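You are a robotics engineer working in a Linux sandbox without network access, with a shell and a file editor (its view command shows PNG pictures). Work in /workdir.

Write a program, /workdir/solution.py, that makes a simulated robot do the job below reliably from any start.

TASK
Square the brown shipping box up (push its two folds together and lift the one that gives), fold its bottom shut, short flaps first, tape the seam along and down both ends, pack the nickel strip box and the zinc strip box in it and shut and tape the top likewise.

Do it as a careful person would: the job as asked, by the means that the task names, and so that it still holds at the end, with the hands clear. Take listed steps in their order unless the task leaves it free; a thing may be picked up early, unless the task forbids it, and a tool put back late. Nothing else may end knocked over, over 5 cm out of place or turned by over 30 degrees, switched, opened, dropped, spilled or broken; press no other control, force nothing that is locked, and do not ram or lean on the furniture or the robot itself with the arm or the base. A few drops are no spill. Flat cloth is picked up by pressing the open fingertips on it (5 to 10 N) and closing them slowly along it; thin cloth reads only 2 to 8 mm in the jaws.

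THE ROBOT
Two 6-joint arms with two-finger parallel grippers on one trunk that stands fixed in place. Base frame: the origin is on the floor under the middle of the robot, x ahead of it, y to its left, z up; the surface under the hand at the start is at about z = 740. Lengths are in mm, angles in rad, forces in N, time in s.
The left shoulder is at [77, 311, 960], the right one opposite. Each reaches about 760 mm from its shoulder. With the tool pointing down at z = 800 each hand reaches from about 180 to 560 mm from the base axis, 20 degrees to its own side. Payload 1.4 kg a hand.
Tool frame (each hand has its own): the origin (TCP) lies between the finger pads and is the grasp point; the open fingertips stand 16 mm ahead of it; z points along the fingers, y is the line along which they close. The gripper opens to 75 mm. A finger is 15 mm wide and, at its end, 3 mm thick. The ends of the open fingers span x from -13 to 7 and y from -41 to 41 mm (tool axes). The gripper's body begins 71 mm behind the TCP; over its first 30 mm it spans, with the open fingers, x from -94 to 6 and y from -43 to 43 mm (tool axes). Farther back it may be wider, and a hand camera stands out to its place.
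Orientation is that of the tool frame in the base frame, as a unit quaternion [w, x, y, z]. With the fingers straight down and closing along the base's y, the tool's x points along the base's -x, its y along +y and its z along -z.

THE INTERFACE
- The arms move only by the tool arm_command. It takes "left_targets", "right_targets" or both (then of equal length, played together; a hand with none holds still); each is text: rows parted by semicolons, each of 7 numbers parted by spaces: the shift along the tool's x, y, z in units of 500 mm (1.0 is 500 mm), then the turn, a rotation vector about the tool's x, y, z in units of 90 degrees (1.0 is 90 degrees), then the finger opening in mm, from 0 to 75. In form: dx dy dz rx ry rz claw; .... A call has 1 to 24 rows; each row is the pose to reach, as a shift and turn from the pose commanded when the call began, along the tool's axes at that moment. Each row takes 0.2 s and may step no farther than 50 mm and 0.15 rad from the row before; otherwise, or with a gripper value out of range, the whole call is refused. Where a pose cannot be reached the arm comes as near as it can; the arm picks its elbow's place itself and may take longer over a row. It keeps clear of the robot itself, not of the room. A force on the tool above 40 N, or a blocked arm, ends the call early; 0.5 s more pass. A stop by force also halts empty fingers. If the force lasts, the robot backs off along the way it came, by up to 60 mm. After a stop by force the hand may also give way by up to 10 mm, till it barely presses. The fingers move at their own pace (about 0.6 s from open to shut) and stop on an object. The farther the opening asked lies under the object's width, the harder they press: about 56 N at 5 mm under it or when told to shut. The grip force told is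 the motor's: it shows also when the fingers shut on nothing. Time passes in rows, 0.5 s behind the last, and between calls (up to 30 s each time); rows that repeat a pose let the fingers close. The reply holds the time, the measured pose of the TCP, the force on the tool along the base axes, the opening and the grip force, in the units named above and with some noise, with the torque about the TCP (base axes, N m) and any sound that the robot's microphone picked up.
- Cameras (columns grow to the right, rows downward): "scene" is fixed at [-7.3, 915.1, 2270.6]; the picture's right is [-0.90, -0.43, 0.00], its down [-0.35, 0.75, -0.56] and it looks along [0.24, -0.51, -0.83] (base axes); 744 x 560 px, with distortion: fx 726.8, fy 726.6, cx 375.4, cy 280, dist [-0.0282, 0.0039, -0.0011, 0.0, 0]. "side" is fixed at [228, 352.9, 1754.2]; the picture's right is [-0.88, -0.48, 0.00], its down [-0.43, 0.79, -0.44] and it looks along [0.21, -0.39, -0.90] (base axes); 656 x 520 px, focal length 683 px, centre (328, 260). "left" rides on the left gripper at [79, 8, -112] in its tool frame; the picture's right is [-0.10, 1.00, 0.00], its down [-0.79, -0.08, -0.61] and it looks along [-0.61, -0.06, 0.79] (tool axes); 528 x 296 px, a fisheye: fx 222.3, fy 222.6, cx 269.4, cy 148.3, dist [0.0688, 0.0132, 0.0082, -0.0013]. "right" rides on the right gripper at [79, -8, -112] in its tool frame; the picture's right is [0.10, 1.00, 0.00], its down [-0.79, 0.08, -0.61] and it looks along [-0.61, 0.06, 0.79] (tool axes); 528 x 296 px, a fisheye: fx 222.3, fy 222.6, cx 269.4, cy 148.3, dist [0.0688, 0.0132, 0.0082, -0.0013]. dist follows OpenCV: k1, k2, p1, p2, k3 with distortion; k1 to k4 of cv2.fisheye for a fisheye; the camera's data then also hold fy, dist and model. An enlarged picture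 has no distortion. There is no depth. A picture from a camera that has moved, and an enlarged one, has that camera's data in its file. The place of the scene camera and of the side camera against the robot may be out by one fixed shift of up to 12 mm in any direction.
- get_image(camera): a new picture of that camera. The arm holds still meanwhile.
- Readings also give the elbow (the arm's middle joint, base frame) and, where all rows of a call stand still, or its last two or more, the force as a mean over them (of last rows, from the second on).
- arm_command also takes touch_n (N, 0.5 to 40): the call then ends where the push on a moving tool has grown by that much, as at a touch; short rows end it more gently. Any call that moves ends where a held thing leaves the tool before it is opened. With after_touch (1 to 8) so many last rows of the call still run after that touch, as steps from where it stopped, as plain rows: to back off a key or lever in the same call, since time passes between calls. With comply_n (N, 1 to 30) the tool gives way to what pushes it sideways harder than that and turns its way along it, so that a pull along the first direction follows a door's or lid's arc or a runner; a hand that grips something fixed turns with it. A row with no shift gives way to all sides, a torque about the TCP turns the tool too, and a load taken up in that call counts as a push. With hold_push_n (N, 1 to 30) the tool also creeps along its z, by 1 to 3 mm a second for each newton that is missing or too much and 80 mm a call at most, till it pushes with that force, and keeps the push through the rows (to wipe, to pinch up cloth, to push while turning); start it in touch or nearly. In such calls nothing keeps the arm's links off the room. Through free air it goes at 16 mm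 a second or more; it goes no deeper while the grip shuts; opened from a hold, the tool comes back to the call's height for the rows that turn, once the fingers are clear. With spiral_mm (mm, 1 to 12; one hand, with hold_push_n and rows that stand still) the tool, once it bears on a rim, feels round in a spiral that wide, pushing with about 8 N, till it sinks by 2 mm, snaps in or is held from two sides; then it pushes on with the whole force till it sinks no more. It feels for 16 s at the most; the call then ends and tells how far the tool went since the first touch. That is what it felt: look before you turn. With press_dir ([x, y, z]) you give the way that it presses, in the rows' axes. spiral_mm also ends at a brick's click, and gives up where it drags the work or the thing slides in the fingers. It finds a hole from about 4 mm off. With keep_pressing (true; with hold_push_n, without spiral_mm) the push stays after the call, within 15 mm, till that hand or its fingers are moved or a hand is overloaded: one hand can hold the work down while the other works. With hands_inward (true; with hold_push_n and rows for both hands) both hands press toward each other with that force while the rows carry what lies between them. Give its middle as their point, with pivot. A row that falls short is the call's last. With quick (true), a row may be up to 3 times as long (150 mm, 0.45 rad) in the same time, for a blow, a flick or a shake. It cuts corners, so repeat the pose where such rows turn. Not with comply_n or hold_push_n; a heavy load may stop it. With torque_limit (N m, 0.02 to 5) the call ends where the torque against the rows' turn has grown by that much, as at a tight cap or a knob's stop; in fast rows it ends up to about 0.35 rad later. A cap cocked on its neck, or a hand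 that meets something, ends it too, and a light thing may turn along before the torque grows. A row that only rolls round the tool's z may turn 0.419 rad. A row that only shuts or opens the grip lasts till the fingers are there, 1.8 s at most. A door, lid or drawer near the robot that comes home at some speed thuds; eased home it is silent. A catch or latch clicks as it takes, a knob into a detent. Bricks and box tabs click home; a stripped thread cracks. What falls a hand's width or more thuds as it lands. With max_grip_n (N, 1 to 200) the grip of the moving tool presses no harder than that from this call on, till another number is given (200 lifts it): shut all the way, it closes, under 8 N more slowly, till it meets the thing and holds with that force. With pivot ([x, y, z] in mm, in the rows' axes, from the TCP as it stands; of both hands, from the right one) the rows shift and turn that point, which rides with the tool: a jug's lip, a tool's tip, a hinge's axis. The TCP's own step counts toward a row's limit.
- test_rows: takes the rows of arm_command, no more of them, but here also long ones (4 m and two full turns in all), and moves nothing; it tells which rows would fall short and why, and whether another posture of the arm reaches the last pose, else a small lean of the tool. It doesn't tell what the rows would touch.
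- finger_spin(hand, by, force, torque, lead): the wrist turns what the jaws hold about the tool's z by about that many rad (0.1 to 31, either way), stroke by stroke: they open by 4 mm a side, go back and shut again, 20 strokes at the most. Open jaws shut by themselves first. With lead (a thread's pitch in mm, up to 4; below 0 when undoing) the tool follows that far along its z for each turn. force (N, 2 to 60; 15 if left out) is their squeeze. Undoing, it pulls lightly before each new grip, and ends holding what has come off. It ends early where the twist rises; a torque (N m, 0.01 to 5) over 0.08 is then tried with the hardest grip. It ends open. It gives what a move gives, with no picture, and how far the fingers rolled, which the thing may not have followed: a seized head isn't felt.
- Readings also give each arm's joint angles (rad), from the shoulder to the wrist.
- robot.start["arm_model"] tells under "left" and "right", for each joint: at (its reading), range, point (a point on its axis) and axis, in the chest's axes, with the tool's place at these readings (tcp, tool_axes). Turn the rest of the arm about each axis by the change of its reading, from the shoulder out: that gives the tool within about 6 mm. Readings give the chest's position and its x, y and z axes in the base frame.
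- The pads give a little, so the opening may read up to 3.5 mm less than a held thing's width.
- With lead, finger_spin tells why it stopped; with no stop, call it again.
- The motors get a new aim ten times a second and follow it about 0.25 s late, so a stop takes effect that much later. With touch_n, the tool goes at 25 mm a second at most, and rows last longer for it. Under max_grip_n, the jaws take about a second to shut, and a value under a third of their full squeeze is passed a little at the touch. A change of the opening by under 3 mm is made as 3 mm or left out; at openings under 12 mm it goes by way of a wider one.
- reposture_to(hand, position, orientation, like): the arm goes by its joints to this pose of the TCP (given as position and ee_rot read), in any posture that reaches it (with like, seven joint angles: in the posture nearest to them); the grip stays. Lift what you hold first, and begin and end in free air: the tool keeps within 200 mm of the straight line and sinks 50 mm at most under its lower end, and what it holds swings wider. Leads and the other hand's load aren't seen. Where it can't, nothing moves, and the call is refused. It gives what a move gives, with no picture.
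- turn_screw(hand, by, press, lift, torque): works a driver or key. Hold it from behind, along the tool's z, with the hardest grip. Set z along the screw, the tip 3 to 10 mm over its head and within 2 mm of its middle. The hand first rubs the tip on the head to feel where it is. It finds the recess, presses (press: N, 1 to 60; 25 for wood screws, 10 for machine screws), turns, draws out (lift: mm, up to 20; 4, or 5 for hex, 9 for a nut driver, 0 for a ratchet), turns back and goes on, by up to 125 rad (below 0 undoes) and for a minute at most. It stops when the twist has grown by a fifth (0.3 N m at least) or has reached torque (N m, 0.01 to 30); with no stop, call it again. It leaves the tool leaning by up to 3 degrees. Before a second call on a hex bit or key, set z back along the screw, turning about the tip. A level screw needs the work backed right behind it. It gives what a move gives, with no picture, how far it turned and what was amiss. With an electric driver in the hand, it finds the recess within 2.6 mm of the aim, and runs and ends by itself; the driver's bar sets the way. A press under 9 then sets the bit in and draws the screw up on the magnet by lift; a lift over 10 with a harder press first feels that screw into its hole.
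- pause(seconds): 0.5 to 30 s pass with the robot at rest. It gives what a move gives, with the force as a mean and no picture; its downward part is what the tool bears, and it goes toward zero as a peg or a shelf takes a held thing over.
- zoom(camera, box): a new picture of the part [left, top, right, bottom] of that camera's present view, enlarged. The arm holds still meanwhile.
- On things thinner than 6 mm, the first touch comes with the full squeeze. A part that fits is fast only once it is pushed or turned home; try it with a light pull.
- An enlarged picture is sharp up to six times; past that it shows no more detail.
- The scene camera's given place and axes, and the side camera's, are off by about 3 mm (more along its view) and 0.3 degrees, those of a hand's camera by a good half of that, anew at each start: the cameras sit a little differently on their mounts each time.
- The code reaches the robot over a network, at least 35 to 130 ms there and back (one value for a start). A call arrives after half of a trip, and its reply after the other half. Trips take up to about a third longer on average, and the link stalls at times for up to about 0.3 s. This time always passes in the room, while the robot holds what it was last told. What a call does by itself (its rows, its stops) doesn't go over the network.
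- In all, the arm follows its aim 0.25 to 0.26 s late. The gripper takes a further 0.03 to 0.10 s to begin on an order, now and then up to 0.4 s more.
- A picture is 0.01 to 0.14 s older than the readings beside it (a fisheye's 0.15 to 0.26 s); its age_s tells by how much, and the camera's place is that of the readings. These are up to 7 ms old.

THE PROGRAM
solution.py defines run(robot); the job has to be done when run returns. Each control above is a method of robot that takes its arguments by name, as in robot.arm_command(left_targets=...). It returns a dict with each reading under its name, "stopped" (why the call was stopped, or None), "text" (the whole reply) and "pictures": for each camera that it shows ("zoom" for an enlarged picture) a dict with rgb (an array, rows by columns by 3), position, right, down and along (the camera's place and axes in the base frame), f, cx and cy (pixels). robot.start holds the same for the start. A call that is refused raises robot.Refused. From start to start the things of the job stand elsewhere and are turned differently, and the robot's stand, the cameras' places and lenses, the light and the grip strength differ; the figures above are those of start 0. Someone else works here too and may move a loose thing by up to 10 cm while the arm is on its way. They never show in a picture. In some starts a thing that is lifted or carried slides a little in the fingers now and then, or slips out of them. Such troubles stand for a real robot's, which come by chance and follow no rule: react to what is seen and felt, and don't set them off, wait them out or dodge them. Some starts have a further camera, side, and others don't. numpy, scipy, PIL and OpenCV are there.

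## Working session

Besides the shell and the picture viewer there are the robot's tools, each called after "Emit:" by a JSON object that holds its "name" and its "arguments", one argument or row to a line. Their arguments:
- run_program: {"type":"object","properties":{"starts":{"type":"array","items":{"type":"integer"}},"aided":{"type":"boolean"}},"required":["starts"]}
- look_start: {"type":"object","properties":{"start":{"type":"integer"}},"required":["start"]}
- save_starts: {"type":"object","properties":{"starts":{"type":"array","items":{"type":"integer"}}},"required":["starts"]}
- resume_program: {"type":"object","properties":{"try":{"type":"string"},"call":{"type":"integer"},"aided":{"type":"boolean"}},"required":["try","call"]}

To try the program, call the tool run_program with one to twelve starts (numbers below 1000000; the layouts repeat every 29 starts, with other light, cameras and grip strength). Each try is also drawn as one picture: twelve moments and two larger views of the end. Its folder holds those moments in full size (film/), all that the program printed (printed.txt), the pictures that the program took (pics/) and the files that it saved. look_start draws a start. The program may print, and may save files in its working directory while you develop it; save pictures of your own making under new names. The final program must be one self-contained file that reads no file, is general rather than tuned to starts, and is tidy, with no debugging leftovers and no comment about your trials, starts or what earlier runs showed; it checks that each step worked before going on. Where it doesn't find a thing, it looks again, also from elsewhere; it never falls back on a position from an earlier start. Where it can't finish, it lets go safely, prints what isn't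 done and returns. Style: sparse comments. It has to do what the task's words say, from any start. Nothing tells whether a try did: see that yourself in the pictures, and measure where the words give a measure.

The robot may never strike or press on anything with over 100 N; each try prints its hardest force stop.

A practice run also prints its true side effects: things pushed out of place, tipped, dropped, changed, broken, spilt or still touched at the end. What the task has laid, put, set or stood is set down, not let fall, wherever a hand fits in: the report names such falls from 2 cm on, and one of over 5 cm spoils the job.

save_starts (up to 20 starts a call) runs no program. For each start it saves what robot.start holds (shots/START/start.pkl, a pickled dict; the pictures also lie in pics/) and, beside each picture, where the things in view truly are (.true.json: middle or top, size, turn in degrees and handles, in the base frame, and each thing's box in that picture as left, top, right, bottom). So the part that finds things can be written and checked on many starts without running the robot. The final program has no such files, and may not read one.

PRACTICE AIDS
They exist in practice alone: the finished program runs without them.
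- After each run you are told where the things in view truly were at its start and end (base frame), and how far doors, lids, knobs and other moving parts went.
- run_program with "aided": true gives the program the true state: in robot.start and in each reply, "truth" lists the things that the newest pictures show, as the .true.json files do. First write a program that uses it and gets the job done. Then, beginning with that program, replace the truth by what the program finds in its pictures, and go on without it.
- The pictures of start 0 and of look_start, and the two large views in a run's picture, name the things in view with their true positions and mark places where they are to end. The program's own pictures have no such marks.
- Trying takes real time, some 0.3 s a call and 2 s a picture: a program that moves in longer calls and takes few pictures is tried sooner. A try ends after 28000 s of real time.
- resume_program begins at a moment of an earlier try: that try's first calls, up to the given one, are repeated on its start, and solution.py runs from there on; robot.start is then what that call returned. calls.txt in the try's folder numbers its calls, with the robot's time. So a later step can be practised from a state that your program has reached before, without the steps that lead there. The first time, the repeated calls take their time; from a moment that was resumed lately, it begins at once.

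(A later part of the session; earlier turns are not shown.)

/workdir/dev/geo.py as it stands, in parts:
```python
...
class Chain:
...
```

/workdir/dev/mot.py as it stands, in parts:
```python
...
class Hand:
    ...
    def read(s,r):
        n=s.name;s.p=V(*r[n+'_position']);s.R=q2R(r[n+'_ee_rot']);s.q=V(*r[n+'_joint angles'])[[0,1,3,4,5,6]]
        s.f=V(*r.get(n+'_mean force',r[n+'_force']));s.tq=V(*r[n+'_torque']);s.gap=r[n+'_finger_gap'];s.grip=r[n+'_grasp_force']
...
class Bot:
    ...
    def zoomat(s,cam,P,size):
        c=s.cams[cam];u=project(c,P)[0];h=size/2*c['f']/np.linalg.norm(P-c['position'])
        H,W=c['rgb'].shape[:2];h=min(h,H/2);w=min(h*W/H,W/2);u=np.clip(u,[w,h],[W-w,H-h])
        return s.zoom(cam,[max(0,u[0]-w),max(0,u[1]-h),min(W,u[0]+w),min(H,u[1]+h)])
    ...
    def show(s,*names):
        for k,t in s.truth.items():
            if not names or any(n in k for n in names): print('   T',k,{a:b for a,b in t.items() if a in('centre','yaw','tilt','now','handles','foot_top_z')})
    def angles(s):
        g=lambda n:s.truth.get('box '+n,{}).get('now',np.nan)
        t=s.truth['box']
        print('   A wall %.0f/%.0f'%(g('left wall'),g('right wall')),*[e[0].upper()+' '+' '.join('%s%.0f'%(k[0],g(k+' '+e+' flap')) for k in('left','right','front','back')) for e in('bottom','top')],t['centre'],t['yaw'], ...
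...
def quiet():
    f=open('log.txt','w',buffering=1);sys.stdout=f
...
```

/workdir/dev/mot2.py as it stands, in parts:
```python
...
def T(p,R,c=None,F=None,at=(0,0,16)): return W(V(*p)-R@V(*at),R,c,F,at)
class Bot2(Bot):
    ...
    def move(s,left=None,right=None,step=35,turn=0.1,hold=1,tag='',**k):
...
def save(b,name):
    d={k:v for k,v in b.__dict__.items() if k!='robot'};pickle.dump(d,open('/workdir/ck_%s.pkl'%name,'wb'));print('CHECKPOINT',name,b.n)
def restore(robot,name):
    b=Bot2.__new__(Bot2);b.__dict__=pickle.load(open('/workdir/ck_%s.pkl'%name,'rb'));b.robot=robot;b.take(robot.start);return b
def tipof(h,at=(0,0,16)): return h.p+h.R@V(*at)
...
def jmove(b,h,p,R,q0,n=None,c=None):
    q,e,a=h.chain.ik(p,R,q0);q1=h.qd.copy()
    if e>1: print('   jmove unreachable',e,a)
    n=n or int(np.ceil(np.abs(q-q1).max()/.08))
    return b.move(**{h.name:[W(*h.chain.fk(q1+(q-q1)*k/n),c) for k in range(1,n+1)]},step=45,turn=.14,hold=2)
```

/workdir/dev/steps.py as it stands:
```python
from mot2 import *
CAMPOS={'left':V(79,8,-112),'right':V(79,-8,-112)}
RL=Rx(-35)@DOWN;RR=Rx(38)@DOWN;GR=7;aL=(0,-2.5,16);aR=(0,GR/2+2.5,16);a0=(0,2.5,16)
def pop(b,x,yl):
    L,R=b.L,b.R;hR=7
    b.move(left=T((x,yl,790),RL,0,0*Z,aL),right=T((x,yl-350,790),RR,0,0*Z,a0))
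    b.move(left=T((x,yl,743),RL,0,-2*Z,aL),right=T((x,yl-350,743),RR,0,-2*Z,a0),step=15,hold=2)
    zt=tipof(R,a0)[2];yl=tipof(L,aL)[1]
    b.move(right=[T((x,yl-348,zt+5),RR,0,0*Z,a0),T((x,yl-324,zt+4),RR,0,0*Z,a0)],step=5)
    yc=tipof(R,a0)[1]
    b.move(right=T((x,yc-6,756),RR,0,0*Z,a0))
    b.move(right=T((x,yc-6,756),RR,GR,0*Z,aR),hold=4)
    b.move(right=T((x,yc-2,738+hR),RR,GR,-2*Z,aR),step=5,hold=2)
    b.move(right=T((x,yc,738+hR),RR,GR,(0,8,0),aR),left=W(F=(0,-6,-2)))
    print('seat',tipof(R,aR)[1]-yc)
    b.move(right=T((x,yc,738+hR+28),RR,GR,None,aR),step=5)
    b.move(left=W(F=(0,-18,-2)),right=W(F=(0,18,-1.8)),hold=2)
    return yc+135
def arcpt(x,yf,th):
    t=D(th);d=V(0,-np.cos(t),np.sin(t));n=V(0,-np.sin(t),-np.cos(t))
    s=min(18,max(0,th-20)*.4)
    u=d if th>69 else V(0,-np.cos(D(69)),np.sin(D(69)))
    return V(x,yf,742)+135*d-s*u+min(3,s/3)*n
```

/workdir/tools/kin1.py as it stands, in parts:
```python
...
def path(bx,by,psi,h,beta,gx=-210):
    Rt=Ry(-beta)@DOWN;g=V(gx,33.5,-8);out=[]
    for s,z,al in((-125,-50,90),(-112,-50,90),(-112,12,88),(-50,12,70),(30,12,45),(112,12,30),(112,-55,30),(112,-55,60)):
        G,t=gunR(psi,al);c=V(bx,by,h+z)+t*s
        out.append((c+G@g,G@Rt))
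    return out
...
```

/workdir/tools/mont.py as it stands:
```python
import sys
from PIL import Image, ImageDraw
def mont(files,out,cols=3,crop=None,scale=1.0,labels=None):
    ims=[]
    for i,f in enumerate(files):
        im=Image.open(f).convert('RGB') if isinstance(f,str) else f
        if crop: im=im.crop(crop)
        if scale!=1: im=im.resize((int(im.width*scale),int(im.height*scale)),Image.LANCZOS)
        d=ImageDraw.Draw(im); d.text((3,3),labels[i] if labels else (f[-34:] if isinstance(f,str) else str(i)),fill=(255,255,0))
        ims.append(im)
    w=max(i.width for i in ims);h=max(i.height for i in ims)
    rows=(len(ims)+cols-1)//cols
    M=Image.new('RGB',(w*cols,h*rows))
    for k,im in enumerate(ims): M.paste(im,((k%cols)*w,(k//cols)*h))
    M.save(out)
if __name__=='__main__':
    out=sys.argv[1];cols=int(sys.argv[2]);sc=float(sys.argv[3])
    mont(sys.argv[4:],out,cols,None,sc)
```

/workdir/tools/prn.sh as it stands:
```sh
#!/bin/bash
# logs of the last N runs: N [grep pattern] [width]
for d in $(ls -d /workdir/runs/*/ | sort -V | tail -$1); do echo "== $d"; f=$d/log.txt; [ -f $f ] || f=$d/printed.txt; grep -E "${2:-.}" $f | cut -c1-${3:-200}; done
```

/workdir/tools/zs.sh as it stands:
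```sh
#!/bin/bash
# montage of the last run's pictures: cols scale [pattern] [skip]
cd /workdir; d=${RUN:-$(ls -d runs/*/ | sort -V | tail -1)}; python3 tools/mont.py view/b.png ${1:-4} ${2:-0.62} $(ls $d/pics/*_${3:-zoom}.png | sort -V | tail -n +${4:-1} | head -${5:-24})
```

Emit:
{"name": "resume_program", "arguments": {
  "try": "025_start26",
  "call": 17,
  "aided": true
}}

```text
start 26: the program ran to its end; ended at 90 s after 31 calls; force stops 0; side effects: ct nickel on the floor; picture: runs/026_start26/film.png
truly, at the start (base frame, mm): brown shipping box middle [350.0, -105.0, 742.0], turned -90.0 degrees; nickel strip box middle [361.0, 136.0, 758.0], turned 115.0 degrees; brown shipping box inside top [310.0, -105.0, 813.0], turned -90.0 degrees; zinc strip box middle [473.0, 180.0, 758.0], turned 133.0 degrees; brown shipping box left bottom flap middle [273.0, -75.0, 748.0], turned to 0.0 degrees (shut 90.0, open 0.0); brown shipping box front bottom flap middle [269.0, -105.0, 742.0], turned to 0.0 degrees (shut 90.0, open 0.0); brown shipping box left wall middle [350.0, -75.0, 748.0], turned to 2.0 degrees (shut 90.0, open 0.0); brown shipping box back bottom flap middle [269.0, -245.0, 751.0], turned to 0.0 degrees (shut 90.0, open 0.0); brown shipping box back wall middle [350.0, -245.0, 751.0], turned to 178.0 degrees (shut 90.0, open 0.0); brown shipping box left top flap middle [427.0, -75.0, 748.0], turned to 0.0 degrees (shut 90.0, open 0.0); brown shipping box front top flap middle [431.0, -105.0, 742.0], turned to 0.0 degrees (shut 90.0, open 0.0); brown shipping box right bottom flap middle [273.0, -275.0, 744.0], turned to -0.0 degrees (shut 90.0, open 0.0); brown shipping box right wall middle [350.0, -275.0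, 744.0], turned to 2.0 degrees (shut 90.0, open 0.0); brown shipping box back top flap middle [431.0, -245.0, 751.0], turned to 0.0 degrees (shut 90.0, open 0.0); brown shipping box right top flap middle [428.0, -275.0, 744.0], turned to -0.0 degrees (shut 90.0, open 0.0); red tape gun middle [389.0, -488.0, 769.0], turned 5.0 degrees
truly, at the end (base frame, mm): brown shipping box middle [356.0, 138.0, 742.0], turned -89.0 degrees; nickel strip box middle [296.0, 375.0, 18.0], turned 176.0 degrees; brown shipping box inside top [316.0, 138.0, 814.0], turned -89.0 degrees; zinc strip box middle [520.0, 244.0, 758.0], turned 157.0 degrees; brown shipping box left wall middle [355.0, 187.0, 792.0], turned to 41.8 degrees (shut 90.0, open 0.0); brown shipping box left top flap middle [433.0, 187.0, 791.0], turned to 1.6 degrees (shut 90.0, open 0.0); brown shipping box left bottom flap middle [278.0, 186.0, 791.0], turned to 1.4 degrees (shut 90.0, open 0.0); brown shipping box front top flap middle [437.0, 139.0, 742.0], turned to 0.1 degrees (shut 90.0, open 0.0); brown shipping box right wall middle [357.0, -15.0, 789.0], turned to 41.8 degrees (shut 90.0, open 0.0); brown shipping box front bottom flap middle [274.0, 137.0, 742.0], turned to -0.0 degrees (shut 90.0, open 0.0); brown shipping box right bottom flap middle [280.0, -16.0, 789.0], turned to 0.0 degrees (shut 90.0, open 0.0); brown shipping box back wall middle [357.0, 34.0, 839.0], turned to 138.2 degrees (shut 90.0, open 0.0); brown shipping box right top flap middle [435.0, -14.0, 789.0], turned to -0.0 degrees (shut 90.0, open 0.0); brown shipping box back top flap middle [438.0, 35.0, 839.0], turned to 0.0 degrees (shut 90.0, open 0.0); brown shipping box back bottom flap middle [276.0, 33.0, 839.0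], turned to 0.0 degrees (shut 90.0, open 0.0); red tape gun middle [389.0, -488.0, 769.0], turned 5.0 degrees
truly, parts that move: brown shipping box left bottom flap turns from 90 (shut) to 0 (open) degrees: 0 at the start, 0 to 1.4 on the way, 1.4 at the end; brown shipping box front bottom flap turns from 90 (shut) to 0 (open) degrees: 0 at the start, -0.1 to 0.1 on the way, -0 at the end; brown shipping box left wall turns from 90 (shut) to 0 (open) degrees: 2 at the start, 2 to 117 on the way, 41.8 at the end; brown shipping box back bottom flap turns from 90 (shut) to 0 (open) degrees: 0 at the start, 0 to 0 on the way, 0 at the end; brown shipping box back wall turns from 90 (shut) to 0 (open) degrees: 178 at the start, 63 to 178 on the way, 138.2 at the end; brown shipping box left top flap turns from 90 (shut) to 0 (open) degrees: 0 at the start, 0 to 1.6 on the way, 1.6 at the end; brown shipping box front top flap turns from 90 (shut) to 0 (open) degrees: 0 at the start, 0 to 0.1 on the way, 0.1 at the end; brown shipping box right bottom flap turns from 90 (shut) to 0 (open) degrees: -0 at the start, -0 to -0 on the way, 0 at the end
```

```bash
cd /workdir; tools/prn.sh 1 . 160; tools/zs.sh 5 0.45
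```

```text
== /workdir/runs/026_start26/
seat 1.1737256897057478
   A wall 14/14 B l0 r0 f0 b0 T l0 r-0 f0 b0 [359.0, -38.0, 742.0] -90.0 0
28  l p(350,64,759) e(-8,3,4) eR(0,2,0) f(1,8,10) gap0 q(23,40,114,12,58,28) r p(356,-284,796) e(-2,0,-1) eR(1,-0,-0) f(3,-8,-2) gap6 q(-14,37,109,45,53,-18)  
   A wall 18/18 B l0 r0 f0 b0 T l0 r-0 f0 b0 [360.0, -38.0, 743.0] -89.0 1
30  r p(362,-152,887) e(4,8,19) eR(4,-1,-0) f(5,-3,9) gap7 q(6,21,111,41,48,9)  
   A wall 91/91 B l0 r0 f0 b0 T l0 r-0 f0 b0 [363.0, -39.0, 743.0] -88.0 1
32  l p(361,218,863) e(3,1,-0) eR(-0,-0,0) f(1,0,-2) gap0 q(-2,24,110,47,55,-2)  
   A wall 90/90 B l0 r0 f0 b0 T l0 r-0 f0 b0 [363.0, -39.0, 742.0] -88.0 0
CHECKPOINT b 33
34  r p(360,-86,874) e(2,15,20) eR(6,-1,1) f(2,1,8) gap7 q(16,24,113,29,49,21)  
   A wall 117/117 B l0 r0 f0 b0 T l0 r-0 f0 b0 [363.0, -39.0, 742.0] -88.0 0
36  r p(358,-229,852) e(-0,3,5) eR(1,0,-0) f(-4,1,2) gap6 q(-6,27,111,47,51,-7)  
   A wall 50/50 B l0 r0 f0 b0 T l0 r-0 f0 b0 [364.0, -21.0, 742.0] -90.0 0
38  r p(354,-159,864) e(-4,1,-4) eR(1,1,0) f(5,-1,-0) gap6 q(6,23,113,40,52,8)  
39  r p(353,-79,836) e(-5,-3,0) eR(-0,1,0) f(0,-2,5) gap6 q(19,28,114,25,54,24)  
   A wall 40/40 B l1 r0 f-0 b0 T l2 r-0 f0 b0 [356.0, 138.0, 745.0] -89.0 2
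41  r p(359,-232,848) e(1,-0,1) eR(0,-0,-0) f(-4,2,-0) gap6 q(-6,27,111,46,52,-7)  {'heard': 'thud'}
   A wall 40/40 B l1 r0 f-0 b0 T l2 r-0 f0 b0 [356.0, 138.0, 742.0] -89.0 0
43  r p(354,-160,864) e(-4,0,-4) eR(0,1,0) f(3,-1,-1) gap6 q(6,23,113,40,52,8)  
44  r p(354,-60,809) e(-4,-2,-3) eR(-0,1,0) f(1,-0,2) gap6 q(22,33,114,18,55,27)  
   A wall 42/42 B l1 r0 f-0 b0 T l2 r-0 f0 b0 [356.0, 138.0, 742.0] -89.0 0
46  r p(358,-232,847) e(0,0,0) eR(0,0,-0) f(-5,2,1) gap6 q(-6,28,111,46,52,-7)  
   A wall 42/42 B l1 r0 f-0 b0 T l2 r-0 f0 b0 [356.0, 138.0, 742.0] -89.0 0
48  r p(355,-160,864) e(-3,-0,-3) eR(0,1,0) f(5,-1,-0) gap6 q(6,23,112,41,52,8)  
```

View /workdir/view/b.png

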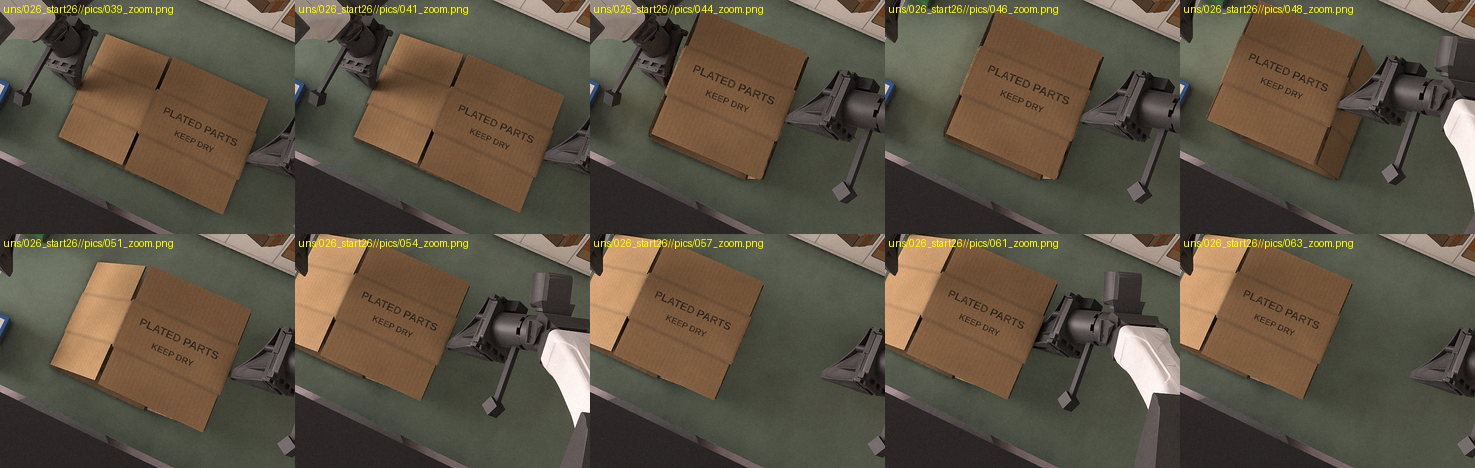

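```bash
cd /workdir; tail -22 runs/026_start26/calls.txt | head -8; cat > solution.py <<'E'
import sys;sys.path.insert(0,'/workdir/dev')
from steps import *
def run(robot):
    quiet();b=restore(robot,'b');L,R=b.L,b.R
    def look():
        b.zoomat('side',V(350,-70,780),450);b.angles()
    x=358;yf=tipof(R,aR)[1]-2
    def A(t,F=0,r=135): return T(V(x,yf-r*np.cos(D(t)),742+r*np.sin(D(t))),RR,at=aR,F=-F*Z)
    b.move(right=A(90,4),hold=2);look()
    for m in (140,150,158):
        b.move(right=[A(t,4 if t<112 else 0,135 if t<112 else 132) for t in range(95,m+1,5)]+[A(m,0,132)],hold=3);look()
        b.move(right=[A(t,0,135) for t in range(m,109,-5)]);look()
        b.move(right=[A(t,0,160) for t in (100,90)]);look()
        th=b.truth['box left wall']['now'];yf=b.truth['box']['centre'][1]-97
        b.move(right=[A(th,0,150),A(th,4)],step=8,hold=2);look()
        b.move(right=[A(t,4) for t in np.linspace(th,90,4)],step=8,hold=2);look()
        b.move(right=A(90,0,150),step=8,hold=2);look()
        if m<158:
            th=b.truth['box left wall']['now'];yf=b.truth['box']['centre'][1]-97
            b.move(right=[A(th,0,150),A(th,4)],step=8,hold=2)
            b.move(right=[A(t,4) for t in np.linspace(th,90,4)],step=8,hold=2)
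    save(b,'c')
E
```

```text
27 54.3 s zoom
28 56.3 s arm_command
29 56.4 s zoom
30 60.2 s arm_command
31 60.3 s zoom
32 62.5 s arm_command
33 62.5 s zoom
34 64.5 s arm_command
```

Emit:
{"name": "resume_program", "arguments": {
  "try": "026_start26",
  "call": 33,
  "aided": true
}}

```text
start 26: the program ran to its end; ended at 112 s after 42 calls; force stops 0; side effects: none; picture: runs/027_start26/film.png
truly, at the start (base frame, mm): brown shipping box middle [350.0, -105.0, 742.0], turned -90.0 degrees; nickel strip box middle [361.0, 136.0, 758.0], turned 115.0 degrees; brown shipping box inside top [310.0, -105.0, 813.0], turned -90.0 degrees; zinc strip box middle [473.0, 180.0, 758.0], turned 133.0 degrees; brown shipping box left bottom flap middle [273.0, -75.0, 748.0], turned to 0.0 degrees (shut 90.0, open 0.0); brown shipping box front bottom flap middle [269.0, -105.0, 742.0], turned to 0.0 degrees (shut 90.0, open 0.0); brown shipping box left wall middle [350.0, -75.0, 748.0], turned to 2.0 degrees (shut 90.0, open 0.0); brown shipping box back bottom flap middle [269.0, -245.0, 751.0], turned to 0.0 degrees (shut 90.0, open 0.0); brown shipping box back wall middle [350.0, -245.0, 751.0], turned to 178.0 degrees (shut 90.0, open 0.0); brown shipping box left top flap middle [427.0, -75.0, 748.0], turned to 0.0 degrees (shut 90.0, open 0.0); brown shipping box front top flap middle [431.0, -105.0, 742.0], turned to 0.0 degrees (shut 90.0, open 0.0); brown shipping box right bottom flap middle [273.0, -275.0, 744.0], turned to -0.0 degrees (shut 90.0, open 0.0); brown shipping box right wall middle [350.0, -275.0, 744.0], turned to 2.0 degrees (shut 90.0, open 0.0); brown shipping box back top flap middle [431.0, -245.0, 751.0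], turned to 0.0 degrees (shut 90.0, open 0.0); brown shipping box right top flap middle [428.0, -275.0, 744.0], turned to -0.0 degrees (shut 90.0, open 0.0); red tape gun middle [389.0, -488.0, 769.0], turned 5.0 degrees
truly, at the end (base frame, mm): brown shipping box middle [370.0, -17.0, 742.0], turned -90.0 degrees; nickel strip box middle [246.0, 212.0, 758.0], turned 180.0 degrees; brown shipping box inside top [331.0, -18.0, 813.0], turned -90.0 degrees; zinc strip box middle [519.0, 223.0, 758.0], turned 179.0 degrees; brown shipping box right wall middle [371.0, -118.0, 814.0], turned to 91.0 degrees (shut 90.0, open 0.0); brown shipping box right bottom flap middle [293.0, -118.0, 814.0], turned to 0.0 degrees (shut 90.0, open 0.0); brown shipping box back wall middle [370.0, -15.0, 885.0], turned to 89.0 degrees (shut 90.0, open 0.0); brown shipping box right top flap middle [448.0, -118.0, 814.0], turned to -0.0 degrees (shut 90.0, open 0.0); brown shipping box back bottom flap middle [289.0, -15.0, 885.0], turned to 0.0 degrees (shut 90.0, open 0.0); brown shipping box left wall middle [370.0, 86.0, 814.0], turned to 91.0 degrees (shut 90.0, open 0.0); brown shipping box back top flap middle [451.0, -15.0, 885.0], turned to 0.0 degrees (shut 90.0, open 0.0); brown shipping box left bottom flap middle [292.0, 85.0, 814.0], turned to -0.0 degrees (shut 90.0, open 0.0); brown shipping box left top flap middle [447.0, 86.0, 814.0], turned to -0.0 degrees (shut 90.0, open 0.0); brown shipping box front bottom flap middle [289.0, -18.0, 742.0], turned to 0.1 degrees (shut 90.0, open 0.0); brown shipping box front top flap middle [452.0, -17.0, 742.0], turned to 0.1 degrees (shut 90.0, open 0.0); box leaflet middle [714.0, -135.0, 873.0], turned -90.0 degrees
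truly, parts that move: brown shipping box left bottom flap turns from 90 (shut) to 0 (open) degrees: 0 at the start, 0 to 0 on the way, -0 at the end; brown shipping box front bottom flap turns from 90 (shut) to 0 (open) degrees: 0 at the start, 0 to 0.1 on the way, 0.1 at the end; brown shipping box left wall turns from 90 (shut) to 0 (open) degrees: 2 at the start, 2 to 135 on the way, 91 at the end; brown shipping box back bottom flap turns from 90 (shut) to 0 (open) degrees: 0 at the start, 0 to 0 on the way, 0 at the end; brown shipping box back wall turns from 90 (shut) to 0 (open) degrees: 178 at the start, 45 to 178 on the way, 89 at the end; brown shipping box left top flap turns from 90 (shut) to 0 (open) degrees: 0 at the start, 0 to 0 on the way, -0 at the end; brown shipping box front top flap turns from 90 (shut) to 0 (open) degrees: 0 at the start, 0 to 0.1 on the way, 0.1 at the end; brown shipping box right bottom flap turns from 90 (shut) to 0 (open) degrees: -0 at the start, -0 to -0 on the way, 0 at the end
```

```bash
cd /workdir; tools/prn.sh 1 . 130
```

```text
== /workdir/runs/027_start26/
34  r p(362,-153,890) e(4,-0,4) eR(1,-1,-0) f(0,-1,4) gap6 q(7,21,110,43,51,9)  
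   A wall 89/89 B l0 r0 f0 b0 T l0 r-0 f0 b0 [363.0, -39.0, 742.0] -88.0 0
36  r p(356,-46,852) e(-2,5,16) eR(3,1,0) f(-0,-3,8) gap6 q(23,28,111,23,52,29)  
   A wall 135/135 B l0 r0 f0 b0 T l0 r-0 f0 b0 [363.0, -38.0, 742.0] -88.0 0
38  r p(358,-101,883) e(-0,5,5) eR(2,0,0) f(-0,1,-0) gap6 q(15,22,111,35,52,19)  
   A wall 112/112 B l0 r0 f0 b0 T l0 r-0 f0 b0 [362.0, -43.0, 742.0] -88.0 0
40  r p(358,-151,911) e(0,2,0) eR(1,0,-0) f(-1,-0,-2) gap6 q(8,19,107,48,52,10)  
   A wall 82/82 B l0 r0 f0 b0 T l0 r-0 f0 b0 [362.0, -42.0, 742.0] -88.0 0
42  r p(354,-168,890) e(-4,4,6) eR(1,1,-0) f(1,-1,9) gap6 q(4,21,110,47,51,6)  
   A wall 83/83 B l0 r0 f0 b0 T l0 r-0 f0 b0 [362.0, -42.0, 742.0] -88.0 0
44  r p(353,-150,892) e(-5,4,6) eR(2,1,0) f(3,-2,7) gap7 q(7,21,110,44,50,9)  
   A wall 91/91 B l0 r0 f0 b0 T l0 r-0 f0 b0 [362.0, -42.0, 742.0] -88.0 0
46  r p(357,-152,899) e(-1,1,-2) eR(0,1,-0) f(-0,-1,-2) gap6 q(7,20,109,46,52,9)  
   A wall 87/87 B l0 r0 f0 b0 T l0 r-0 f0 b0 [363.0, -42.0, 742.0] -88.0 0
48  r p(358,-157,893) e(-0,3,7) eR(2,-0,-0) f(1,-1,10) gap6 q(6,20,110,44,50,8)  
49  r p(357,-151,894) e(-1,3,8) eR(2,1,-0) f(1,-2,9) gap6 q(7,20,110,44,50,10)  
50  r p(358,-29,855) e(-0,10,38) eR(8,1,0) f(-2,-6,17) gap5 q(24,29,111,19,49,32)  
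   A wall 135/135 B l0 r0 f0 b0 T l0 r-0 f0 b0 [365.0, -28.0, 742.0] -88.0 0
52  r p(361,-101,886) e(3,7,8) eR(3,-0,0) f(-1,2,-0) gap6 q(15,22,110,35,51,19)  
   A wall 115/115 B l0 r0 f0 b0 T l0 r-0 f0 b0 [365.0, -56.0, 742.0] -89.0 0
54  r p(359,-153,911) e(1,0,-0) eR(1,0,-0) f(-0,1,-2) gap6 q(7,19,107,48,51,9)  
   A wall 89/89 B l0 r0 f0 b0 T l0 r-0 f0 b0 [365.0, -56.0, 742.0] -89.0 0
56  r p(353,-168,888) e(-5,2,2) eR(1,1,0) f(0,-0,7) gap6 q(5,21,110,46,51,6)  
   A wall 91/91 B l0 r0 f0 b0 T l0 r-0 f0 b0 [365.0, -55.0, 742.0] -89.0 0
58  r p(353,-164,888) e(-5,3,2) eR(1,2,-0) f(1,-1,8) gap6 q(5,21,110,46,51,7)  
   A wall 92/92 B l0 r0 f0 b0 T l0 r-0 f0 b0 [365.0, -55.0, 742.0] -89.0 0
60  r p(358,-164,901) e(-0,3,0) eR(1,1,-0) f(-0,-0,-3) gap6 q(5,20,108,48,51,7)  
   A wall 89/89 B l0 r0 f0 b0 T l0 r-0 f0 b0 [365.0, -55.0, 742.0] -89.0 0
62  r p(356,-166,891) e(-2,4,5) eR(2,0,0) f(0,-0,8) gap7 q(5,21,110,46,50,6)  
63  r p(355,-162,891) e(-3,4,5) eR(2,1,-0) f(1,-1,7) gap7 q(5,21,111,45,50,7)  
64  r p(359,-29,848) e(1,15,48) eR(10,2,1) f(-2,-7,19) gap5 q(23,31,112,16,46,32)  
   A wall 135/135 B l-0 r0 f0 b0 T l-0 r-0 f0 b0 [371.0, -20.0, 742.0] -89.0 0
66  r p(358,-113,872) e(-0,1,-3) eR(0,1,0) f(-0,1,-3) gap6 q(14,23,111,36,53,17)  
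   A wall 99/99 B l-0 r0 f0 b0 T l-0 r-0 f0 b0 [370.0, -17.0, 742.0] -90.0 0
68  r p(359,-168,908) e(1,-1,-3) eR(0,0,-0) f(-2,0,-3) gap6 q(5,19,107,50,52,7)  
   A wall 91/91 B l-0 r0 f0 b0 T l-0 r-0 f0 b0 [370.0, -17.0, 742.0] -90.0 0
70  r p(354,-134,871) e(-4,-7,-14) eR(-3,1,-0) f(1,-1,2) gap6 q(12,22,111,39,56,14)  
   A wall 91/91 B l-0 r0 f0 b0 T l-0 r-0 f0 b0 [370.0, -17.0, 742.0] -90.0 0
72  r p(354,-136,871) e(-4,-8,-15) eR(-3,1,0) f(1,1,1) gap6 q(11,22,111,39,56,14)  
   A wall 91/91 B l-0 r0 f0 b0 T l-0 r-0 f0 b0 [370.0, -17.0, 742.0] -90.0 0
74  r p(360,-132,896) e(2,-4,-5) eR(-2,-1,0) f(-0,0,-2) gap6 q(11,20,109,43,54,14)  
   A wall 91/91 B l-0 r0 f0 b0 T l-0 r-0 f0 b0 [370.0, -17.0, 742.0] -90.0 0
CHECKPOINT c 75
```

```bash
cd /workdir; cat > tools/kin2.py <<'E'
import sys;sys.path.insert(0,'/workdir/dev')
from steps import *
ch={n:Chain(MODEL[n]) for n in('left','right')}
def solve(n,p,R,q0=None):
    best=None
    for s in ([q0] if q0 is not None else [D(V(a,30,110,b,c,d)) for a in(-20,20) for b in(-40,40) for c in(40,140) for d in(-90,0,90)]):
        q,e,a=ch[n].ik(p,R,s)
        if best is None or e+200*a<best[1]: best=(q,e+200*a)
        if best[1]<.5: break
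    return best
if __name__=='__main__':
  for c in (V(370,-17,830),V(300,-100,830),V(400,-130,830)):
    for g in (15,30,40):
        for sg in (1,-1):
            z=V(np.sin(D(g)),np.cos(D(g)),0);y=sg*Z;R0=np.c_[np.cross(y,z),y,z]
            out=[];q=None
            for a in (0,30,60,90):
                R=Ry(a)@R0;q,e=solve('right',c+V(0,-102,0)-16*R[:,2],R,q);out.append(ii(np.degrees(q))+('!%d'%e if e>1 else ''))
            print(c,g,sg,'camx',R0[:,0],*out)
E
python3 tools/kin2.py
```

```text
[370. -17. 830.] 15 1 camx [-0.97  0.26  0.  ] (-1,62,138,-88,14,89)!100 (-1,52,138,-68,14,87) (-1,46,133,-25,14,86) (-1,47,123,15,15,85)
[370. -17. 830.] 15 -1 camx [ 0.97 -0.26  0.  ] (4,66,174,-88,18,-91)!389 (4,42,159,-87,19,-84) (4,24,149,-33,17,-80) (3,28,129,12,15,-79)
[370. -17. 830.] 30 1 camx [-0.87  0.5   0.  ] (0,64,152,-88,30,90)!214 (0,45,150,-76,30,90) (0,34,142,-26,30,90) (0,37,126,17,30,90)
[370. -17. 830.] 30 -1 camx [ 0.87 -0.5   0.  ] (-15,90,167,-88,2,118)!439 (-15,96,175,-88,6,118)!517 (-7,96,175,-88,11,118)!648 (8,21,127,18,31,-74)
[370. -17. 830.] 40 1 camx [-0.77  0.64  0.  ] (2,62,161,-88,40,80)!198 (3,41,157,-80,43,92) (3,26,146,-24,41,94) (2,30,126,21,40,94)
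[370. -17. 830.] 40 -1 camx [ 0.77 -0.64  0.  ] (90,22,173,-4,177,1)!376 (21,33,170,-88,59,-78)!19 (17,7,153,-23,50,-71) (13,18,124,23,42,-71)
[ 300. -100.  830.] 15 1 camx [-0.97  0.26  0.  ] (-21,65,114,88,6,-90)!20 (-21,52,124,50,11,-17) (-21,51,124,49,18,13) (-20,53,121,58,25,35)
[ 300. -100.  830.] 15 -1 camx [ 0.97 -0.26  0.  ] (-24,63,135,73,9,90) (-23,38,146,50,12,118)!156 (-21,25,147,54,18,118)!314 (-18,22,140,68,23,118)!423
[ 300. -100.  830.] 30 1 camx [-0.87  0.5   0.  ] (-24,68,160,-88,6,83)!188 (-23,34,154,-22,15,41) (-21,31,143,16,26,45) (-19,36,131,42,35,56)
[ 300. -100.  830.] 30 -1 camx [ 0.87 -0.5   0.  ] (161,118,163,-28,169,90)!124 (168,118,175,-88,158,74)!244 (173,118,175,-88,149,86)!218 (173,118,175,-88,145,107)!289
[ 300. -100.  830.] 40 1 camx [-0.77  0.64  0.  ] (156,118,163,-46,164,-90)!248 (161,118,175,-88,154,-111)!234 (165,118,175,-88,144,-112)!234 (168,118,175,-88,137,-106)!330
[ 300. -100.  830.] 40 -1 camx [ 0.77 -0.64  0.  ] (172,118,164,-19,148,90)!55 (173,118,175,-86,138,98)!345 (173,118,175,-88,129,118)!370 (173,118,175,-88,131,118)!338
[ 400. -130.  830.] 15 1 camx [-0.97  0.26  0.  ] (-20,75,78,88,4,-86)!146 (-20,61,95,65,10,-12) (-19,61,94,66,17,16) (-19,64,90,77,24,36)
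[ 400. -130.  830.] 15 -1 camx [ 0.97 -0.26  0.  ] (-21,66,109,88,6,91)!29 (-21,44,122,61,11,118)!186 (-20,37,122,64,17,118)!329 (-18,37,113,80,23,118)!427
[ 400. -130.  830.] 30 1 camx [-0.87  0.5   0.  ] (-21,62,137,-88,9,89)!87 (-21,41,131,-13,16,48) (-20,42,116,29,26,48) (-18,49,101,58,35,57)
[ 400. -130.  830.] 30 -1 camx [ 0.87 -0.5   0.  ] (-19,67,168,-88,11,-92)!334 (-17,25,154,-33,18,-118)!1 (-14,21,132,22,26,-118)!2 (-11,34,106,59,32,-112)
[ 400. -130.  830.] 40 1 camx [-0.77  0.64  0.  ] (-21,63,145,-88,19,90)!150 (-20,36,143,-37,24,65) (-19,33,126,15,34,61) (-16,42,106,51,43,65)
[ 400. -130.  830.] 40 -1 camx [ 0.77 -0.64  0.  ] (-28,87,159,-88,2,118)!451 (-23,84,175,-88,10,118)!544 (-14,11,160,-4,34,118)!555 (-11,10,136,46,41,118)!577
```

```bash
cd /workdir; cat > tools/kin3.py <<'E'
from kin2 import *
def ori(sg,g,psi,flip=1):
    d=V(np.sin(D(psi)),0,-np.cos(D(psi)));z=V(0,sg*np.cos(D(g)),0)+np.sin(D(g))*d;y=flip*np.cross(Y,d)*-1
    return np.c_[np.cross(y,z),y,z]
if __name__=='__main__':
  for n,sg in(('right',1),):
    for g in (30,42):
        for c in [V(x,y,z) for x in(300,400) for y in(-30,-120) for z in(800,880)]:
            R=ori(sg,g,10);q0,e=solve(n,c+V(0,-102*sg,0)-16*R[:,2],R,D(V(0,35,125,20,35,70)));lim=[]
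            for st in(5,-5):
                q=q0;ps=10
                while abs(ps)<100:
                    R=ori(sg,g,ps+st);q1,e=solve(n,c+V(0,-102*sg,0)-16*R[:,2],R,q)
                    if e>1 or (np.minimum(q1-ch[n].lo,ch[n].hi-q1)<.06).any(): break
                    q=q1;ps+=st
                lim+=[ps,ii(np.degrees(q))]
            print(n,g,ii(c),*lim)
E
cd tools; python3 kin3.py
```

```text
right 30 (300,-30,800) 50 (-3,51,161,-78,27,85) -70 (-2,65,105,81,32,88)
right 30 (300,-30,880) 65 (-4,30,169,-82,27,87) -60 (-2,45,114,83,32,88)
right 30 (300,-120,800) 75 (-28,47,148,-21,7,19) -60 (-20,64,102,84,48,77)
right 30 (300,-120,880) 75 (-28,22,151,0,7,19) -40 (-20,42,113,83,46,68)
right 30 (400,-30,800) 65 (-2,56,141,-80,28,88) -50 (-2,67,82,82,31,88)
right 30 (400,-30,880) 75 (-2,39,147,-80,28,89) -40 (-2,50,91,81,31,87)
right 30 (400,-120,800) 80 (-19,59,136,-79,11,73) -35 (-15,66,82,83,41,70)
right 30 (400,-120,880) 85 (-20,43,143,-83,11,81) -25 (-16,50,89,85,39,67)
right 42 (300,-30,800) 45 (1,42,169,-76,43,91) -65 (1,62,99,83,42,90)
right 42 (300,-30,880) 45 (1,-0,169,-35,43,91) -50 (1,39,110,81,42,91)
right 42 (300,-120,800) 70 (-29,53,164,-76,17,56) -55 (-16,60,100,83,55,79)
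right 42 (300,-120,880) 75 (-29,22,171,-62,15,61) -40 (-16,38,109,84,54,75)
right 42 (400,-30,800) 60 (1,49,149,-79,43,90) -45 (0,65,78,82,42,90)
right 42 (400,-30,880) 70 (1,31,156,-77,43,90) -35 (0,47,86,81,42,91)
right 42 (400,-120,800) 70 (-19,52,146,-76,25,75) -35 (-13,62,79,82,50,77)
right 42 (400,-120,880) 80 (-19,38,153,-83,23,82) -25 (-13,46,87,83,49,74)
```

```bash
cd /workdir; cat >> dev/steps.py <<'E'
def ori(sg,g,psi):
    d=V(np.sin(D(psi)),0,-np.cos(D(psi)));z=V(0,sg*np.cos(D(g)),0)+np.sin(D(g))*d;y=-np.cross(Y,d)
    return np.c_[np.cross(y,z),y,z]
def flip(b,c0,c1,zmid,look,F=5):
    L,R=b.L,b.R;RLf=Rx(-50)@DOWN;aT=(-6,0,15)
    def pose(c,ps,out,f): return T(c+(103+out)*Y,RLf,0,-f*Y,aL),T(c-(103+out)*Y,ori(1,30,ps),56,f*Y,aT)
    def go(seq,**k):
        P=[pose(*s) for s in seq];return b.move(left=[p[0] for p in P],right=[p[1] for p in P],**k)
    l,r=pose(c0+60*Z,55,50,0)
    b.move(left=l);jmove(b,R,r['p'],r['R'],D(V(0,40,150,-60,30,85)),c=56)
    go([(c0,55,25,0),(c0,55,5,0)],step=20);look()
    go([(c0,55,0,0),(c0,55,0,F)],step=4,hold=2);look()
    seq=[]
    for a in range(0,91,10):
        u=a/90;c=c0+(c1-c0)*u;c[2]=max(c[2]+10,zmid(a));seq.append((c,55-a,0,F))
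    go(seq[:5],step=15);look();go(seq[5:],step=15);look()
    go([(c1,-35,0,F)],step=5,hold=2);look()
    go([(c1,-35,0,0),(c1,-35,25,0)],step=8);look()
E
cat > solution.py <<'E'
import sys;sys.path.insert(0,'/workdir/dev')
from steps import *
def run(robot):
    quiet();b=restore(robot,'c');L,R=b.L,b.R
    def look():
        b.zoomat('side',V(350,-40,820),500);b.angles()
    b.move(right=T((358,-200,900),RR))
    flip(b,V(370,-17,813),V(340,-80,855),lambda a:750+115.5*np.sin(D(a))+73*np.cos(D(a)),look)
    b.show('wall','flap')
    save(b,'d')
E
```

```text
(no output)
```

Emit:
{"name": "resume_program", "arguments": {
  "try": "027_start26",
  "call": 75,
  "aided": true
}}

```text
start 26: the program ran to its end; ended at 133 s after 15 calls; force stops 0; side effects: ct carton back top is still touched; picture: runs/028_start26/film.png
truly, at the start (base frame, mm): brown shipping box middle [350.0, -105.0, 742.0], turned -90.0 degrees; nickel strip box middle [361.0, 136.0, 758.0], turned 115.0 degrees; brown shipping box inside top [310.0, -105.0, 813.0], turned -90.0 degrees; zinc strip box middle [473.0, 180.0, 758.0], turned 133.0 degrees; brown shipping box left bottom flap middle [273.0, -75.0, 748.0], turned to 0.0 degrees (shut 90.0, open 0.0); brown shipping box front bottom flap middle [269.0, -105.0, 742.0], turned to 0.0 degrees (shut 90.0, open 0.0); brown shipping box left wall middle [350.0, -75.0, 748.0], turned to 2.0 degrees (shut 90.0, open 0.0); brown shipping box back bottom flap middle [269.0, -245.0, 751.0], turned to 0.0 degrees (shut 90.0, open 0.0); brown shipping box back wall middle [350.0, -245.0, 751.0], turned to 178.0 degrees (shut 90.0, open 0.0); brown shipping box left top flap middle [427.0, -75.0, 748.0], turned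 to 0.0 degrees (shut 90.0, open 0.0); brown shipping box front top flap middle [431.0, -105.0, 742.0], turned to 0.0 degrees (shut 90.0, open 0.0); brown shipping box right bottom flap middle [273.0, -275.0, 744.0], turned to -0.0 degrees (shut 90.0, open 0.0); brown shipping box right wall middle [350.0, -275.0, 744.0], turned to 2.0 degrees (shut 90.0, open 0.0); brown shipping box back top flap middle [431.0, -245.0, 751.0], turned to 0.0 degrees (shut 90.0, open 0.0); brown shipping box right top flap middle [428.0, -275.0, 744.0], turned to -0.0 degrees (shut 90.0, open 0.0); red tape gun middle [389.0, -488.0, 769.0], turned 5.0 degrees
truly, at the end (base frame, mm): brown shipping box middle [336.0, -33.0, 748.0], turned -91.0 degrees; nickel strip box middle [246.0, 212.0, 758.0], turned 180.0 degrees; brown shipping box inside top [296.0, -37.0, 820.0], turned -91.0 degrees; zinc strip box middle [519.0, 223.0, 758.0], turned 179.0 degrees; brown shipping box left wall middle [337.0, 23.0, 811.0], turned to 52.9 degrees (shut 90.0, open 0.0); brown shipping box left top flap middle [414.0, 22.0, 811.0], turned to -0.0 degrees (shut 90.0, open 0.0); brown shipping box left bottom flap middle [259.0, 23.0, 811.0], turned to -0.0 degrees (shut 90.0, open 0.0); brown shipping box right wall middle [334.0, -180.0, 795.0], turned to 52.9 degrees (shut 90.0, open 0.0); brown shipping box back wall middle [335.0, -124.0, 858.0], turned to 127.1 degrees (shut 90.0, open 0.0); brown shipping box right top flap middle [412.0, -181.0, 795.0], turned to -0.0 degrees (shut 90.0, open 0.0); brown shipping box back top flap middle [416.0, -125.0, 857.0], turned to 0.9 degrees (shut 90.0, open 0.0); brown shipping box right bottom flap middle [257.0, -179.0, 795.0], turned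 to 0.0 degrees (shut 90.0, open 0.0); brown shipping box back bottom flap middle [254.0, -124.0, 858.0], turned to 0.0 degrees (shut 90.0, open 0.0); brown shipping box front top flap middle [417.0, -34.0, 749.0], turned to 1.3 degrees (shut 90.0, open 0.0); brown shipping box front bottom flap middle [255.0, -32.0, 748.0], turned to 0.1 degrees (shut 90.0, open 0.0); red tape gun middle [389.0, -488.0, 769.0], turned 5.0 degrees
truly, parts that move: brown shipping box left bottom flap turns from 90 (shut) to 0 (open) degrees: 0 at the start, 0 to 0 on the way, -0 at the end; brown shipping box front bottom flap turns from 90 (shut) to 0 (open) degrees: 0 at the start, 0 to 0.1 on the way, 0.1 at the end; brown shipping box left wall turns from 90 (shut) to 0 (open) degrees: 2 at the start, 2 to 135 on the way, 52.9 at the end; brown shipping box back bottom flap turns from 90 (shut) to 0 (open) degrees: 0 at the start, 0 to 0 on the way, 0 at the end; brown shipping box back wall turns from 90 (shut) to 0 (open) degrees: 178 at the start, 45 to 178 on the way, 127.1 at the end; brown shipping box left top flap turns from 90 (shut) to 0 (open) degrees: 0 at the start, 0 to 0 on the way, -0 at the end; brown shipping box front top flap turns from 90 (shut) to 0 (open) degrees: 0 at the start, 0 to 1.4 on the way, 1.3 at the end; brown shipping box right bottom flap turns from 90 (shut) to 0 (open) degrees: -0 at the start, -0 to -0 on the way, 0 at the end
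```

```bash
cd /workdir; tools/prn.sh 1 . 170 | grep -v " T brown\| T box"; tools/zs.sh 3 0.7
```

```text
== /workdir/runs/028_start26/
76  r p(360,-211,911) e(2,-1,-2) eR(-0,-0,-1) f(-4,2,-1) gap6 q(-2,20,105,56,52,-2)  
77  l p(370,148,882) e(-0,-2,0) eR(0,0,-0) f(-3,2,1) gap0 q(4,26,110,40,40,6)  
78  r p(356,-179,879) e(-3,1,-2) eR(-0,1,0) f(0,-1,3) gap56 q(-10,25,149,-34,23,75)  
79  l p(363,104,820) e(-7,-0,-2) eR(-0,1,-0) f(2,1,2) gap0 q(11,34,116,18,41,17) r p(354,-135,818) e(-6,0,-3) eR(0,1,1) f(1,-2,3) gap56 q(-0,47,150,-70,29,89)  
   A wall 91/91 B l-0 r0 f0 b0 T l-0 r-0 f0 b0 [370.0, -17.0, 742.0] -90.0 0
81  l p(364,99,820) e(-6,-1,-1) eR(-0,1,-0) f(-1,5,2) gap0 q(12,34,116,17,41,18) r p(354,-129,818) e(-5,1,-2) eR(0,1,1) f(1,-5,2) gap56 q(1,47,150,-72,30,91)  
   A wall 90/90 B l-0 r0 f0 b0 T l-0 r-0 f0 b0 [371.0, -14.0, 742.0] -90.0 0
83  l p(358,64,891) e(1,-8,3) eR(-1,-0,-1) f(0,3,-3) gap0 q(17,23,114,23,41,25) r p(351,-153,896) e(-2,5,3) eR(1,-0,1) f(-1,1,-0) gap56 q(-4,22,133,19,28,80)  
   A wall 107/107 B l-0 r0 f0 b0 T l-0 r-0 f0 b0 [357.0, -55.0, 762.0] -96.0 12
85  l p(337,28,880) e(-3,-9,7) eR(-2,-0,-1) f(1,1,2) gap0 q(24,23,119,12,43,34) r p(361,-187,906) e(14,6,30) eR(5,-0,-4) f(-3,1,11) gap56 q(-10,42,106,80,31,74)  
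   A wall 79/79 B l-0 r0 f0 b0 T l-0 r-0 f1 b0 [353.0, -62.0, 742.0] -94.0 0
87  l p(337,28,869) e(-3,-8,6) eR(-2,-0,-1) f(0,2,2) gap0 q(24,24,120,10,43,34) r p(364,-189,904) e(17,4,39) eR(6,-0,-5) f(-3,-2,16) gap55 q(-11,43,106,80,30,74)  
   A wall 78/78 B l-0 r0 f0 b0 T l-0 r-0 f1 b0 [352.0, -63.0, 742.0] -93.0 1
89  l p(338,63,858) e(-2,1,-5) eR(0,0,-0) f(3,-2,-2) gap0 q(19,24,122,14,44,28) r p(352,-220,876) e(5,-3,10) eR(2,-0,-1) f(-2,-0,2) gap56 q(-16,47,104,81,39,69)  
   A wall 53/53 B l-0 r0 f0 b0 T l-0 r-0 f1 b1 [336.0, -33.0, 749.0] -91.0 4
CHECKPOINT d 90
```

View /workdir/view/b.png

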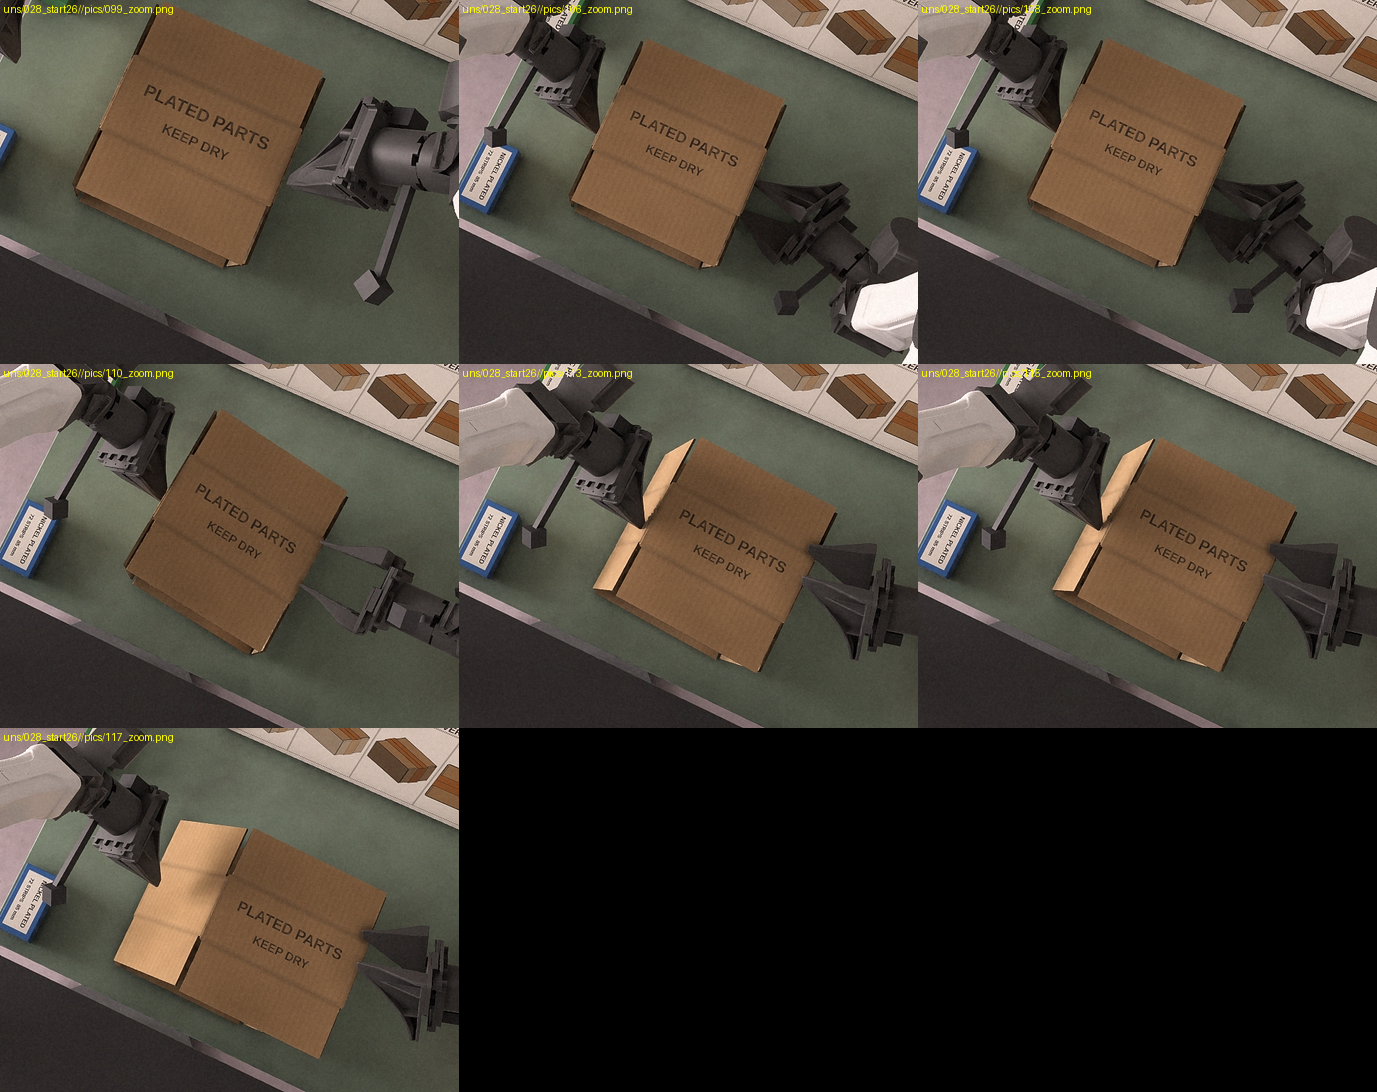

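```bash
cd /workdir; python3 - <<'E'
s=open('dev/steps.py').read();i=s.index('def flip')
s=s[:i]+'''def flip(b,c0,c1,zmid,look,F=8,lean=50):
    L,R=b.L,b.R;RLf=Rx(-lean)@DOWN;aT=(-6,0,15);hw=[103]
    def pose(c,ps,out,f): return T(c+(hw[0]+out)*Y,RLf,0,-f*Y,aL),T(c-(hw[0]+out)*Y,ori(1,30,ps),56,f*Y,aT)
    def go(seq,**k):
        P=[pose(*s) for s in seq];return b.move(left=[p[0] for p in P],right=[p[1] for p in P],**k)
    l,r=pose(c0+60*Z,55,50,0)
    b.move(left=l);jmove(b,R,r['p'],r['R'],D(V(0,40,150,-60,30,85)),c=56)
    go([(c0,55,25,0),(c0,55,5,0)],step=20)
    go([(c0,55,-4,0),(c0,55,-4,F)],step=4,hold=2);look()
    hw[0]=(tipof(L,aL)[1]-tipof(R,aT)[1])/2;print('hw',hw)
    seq=[]
    for a in range(0,91,10):
        u=a/90;c=c0+(c1-c0)*u;c[2]=max(c[2]+10,zmid(a));seq.append((c,55-a,0,F))
    go(seq[:2],step=15);look();go(seq[2:5],step=15);look();go(seq[5:],step=15);look()
    go([(c1,-35,0,F)],step=5,hold=2);look()
    go([(c1,-35,0,0),(c1,-35,25,0)],step=8);look()
'''
open('dev/steps.py','w').write(s)
E
```

```text
(no output)
```

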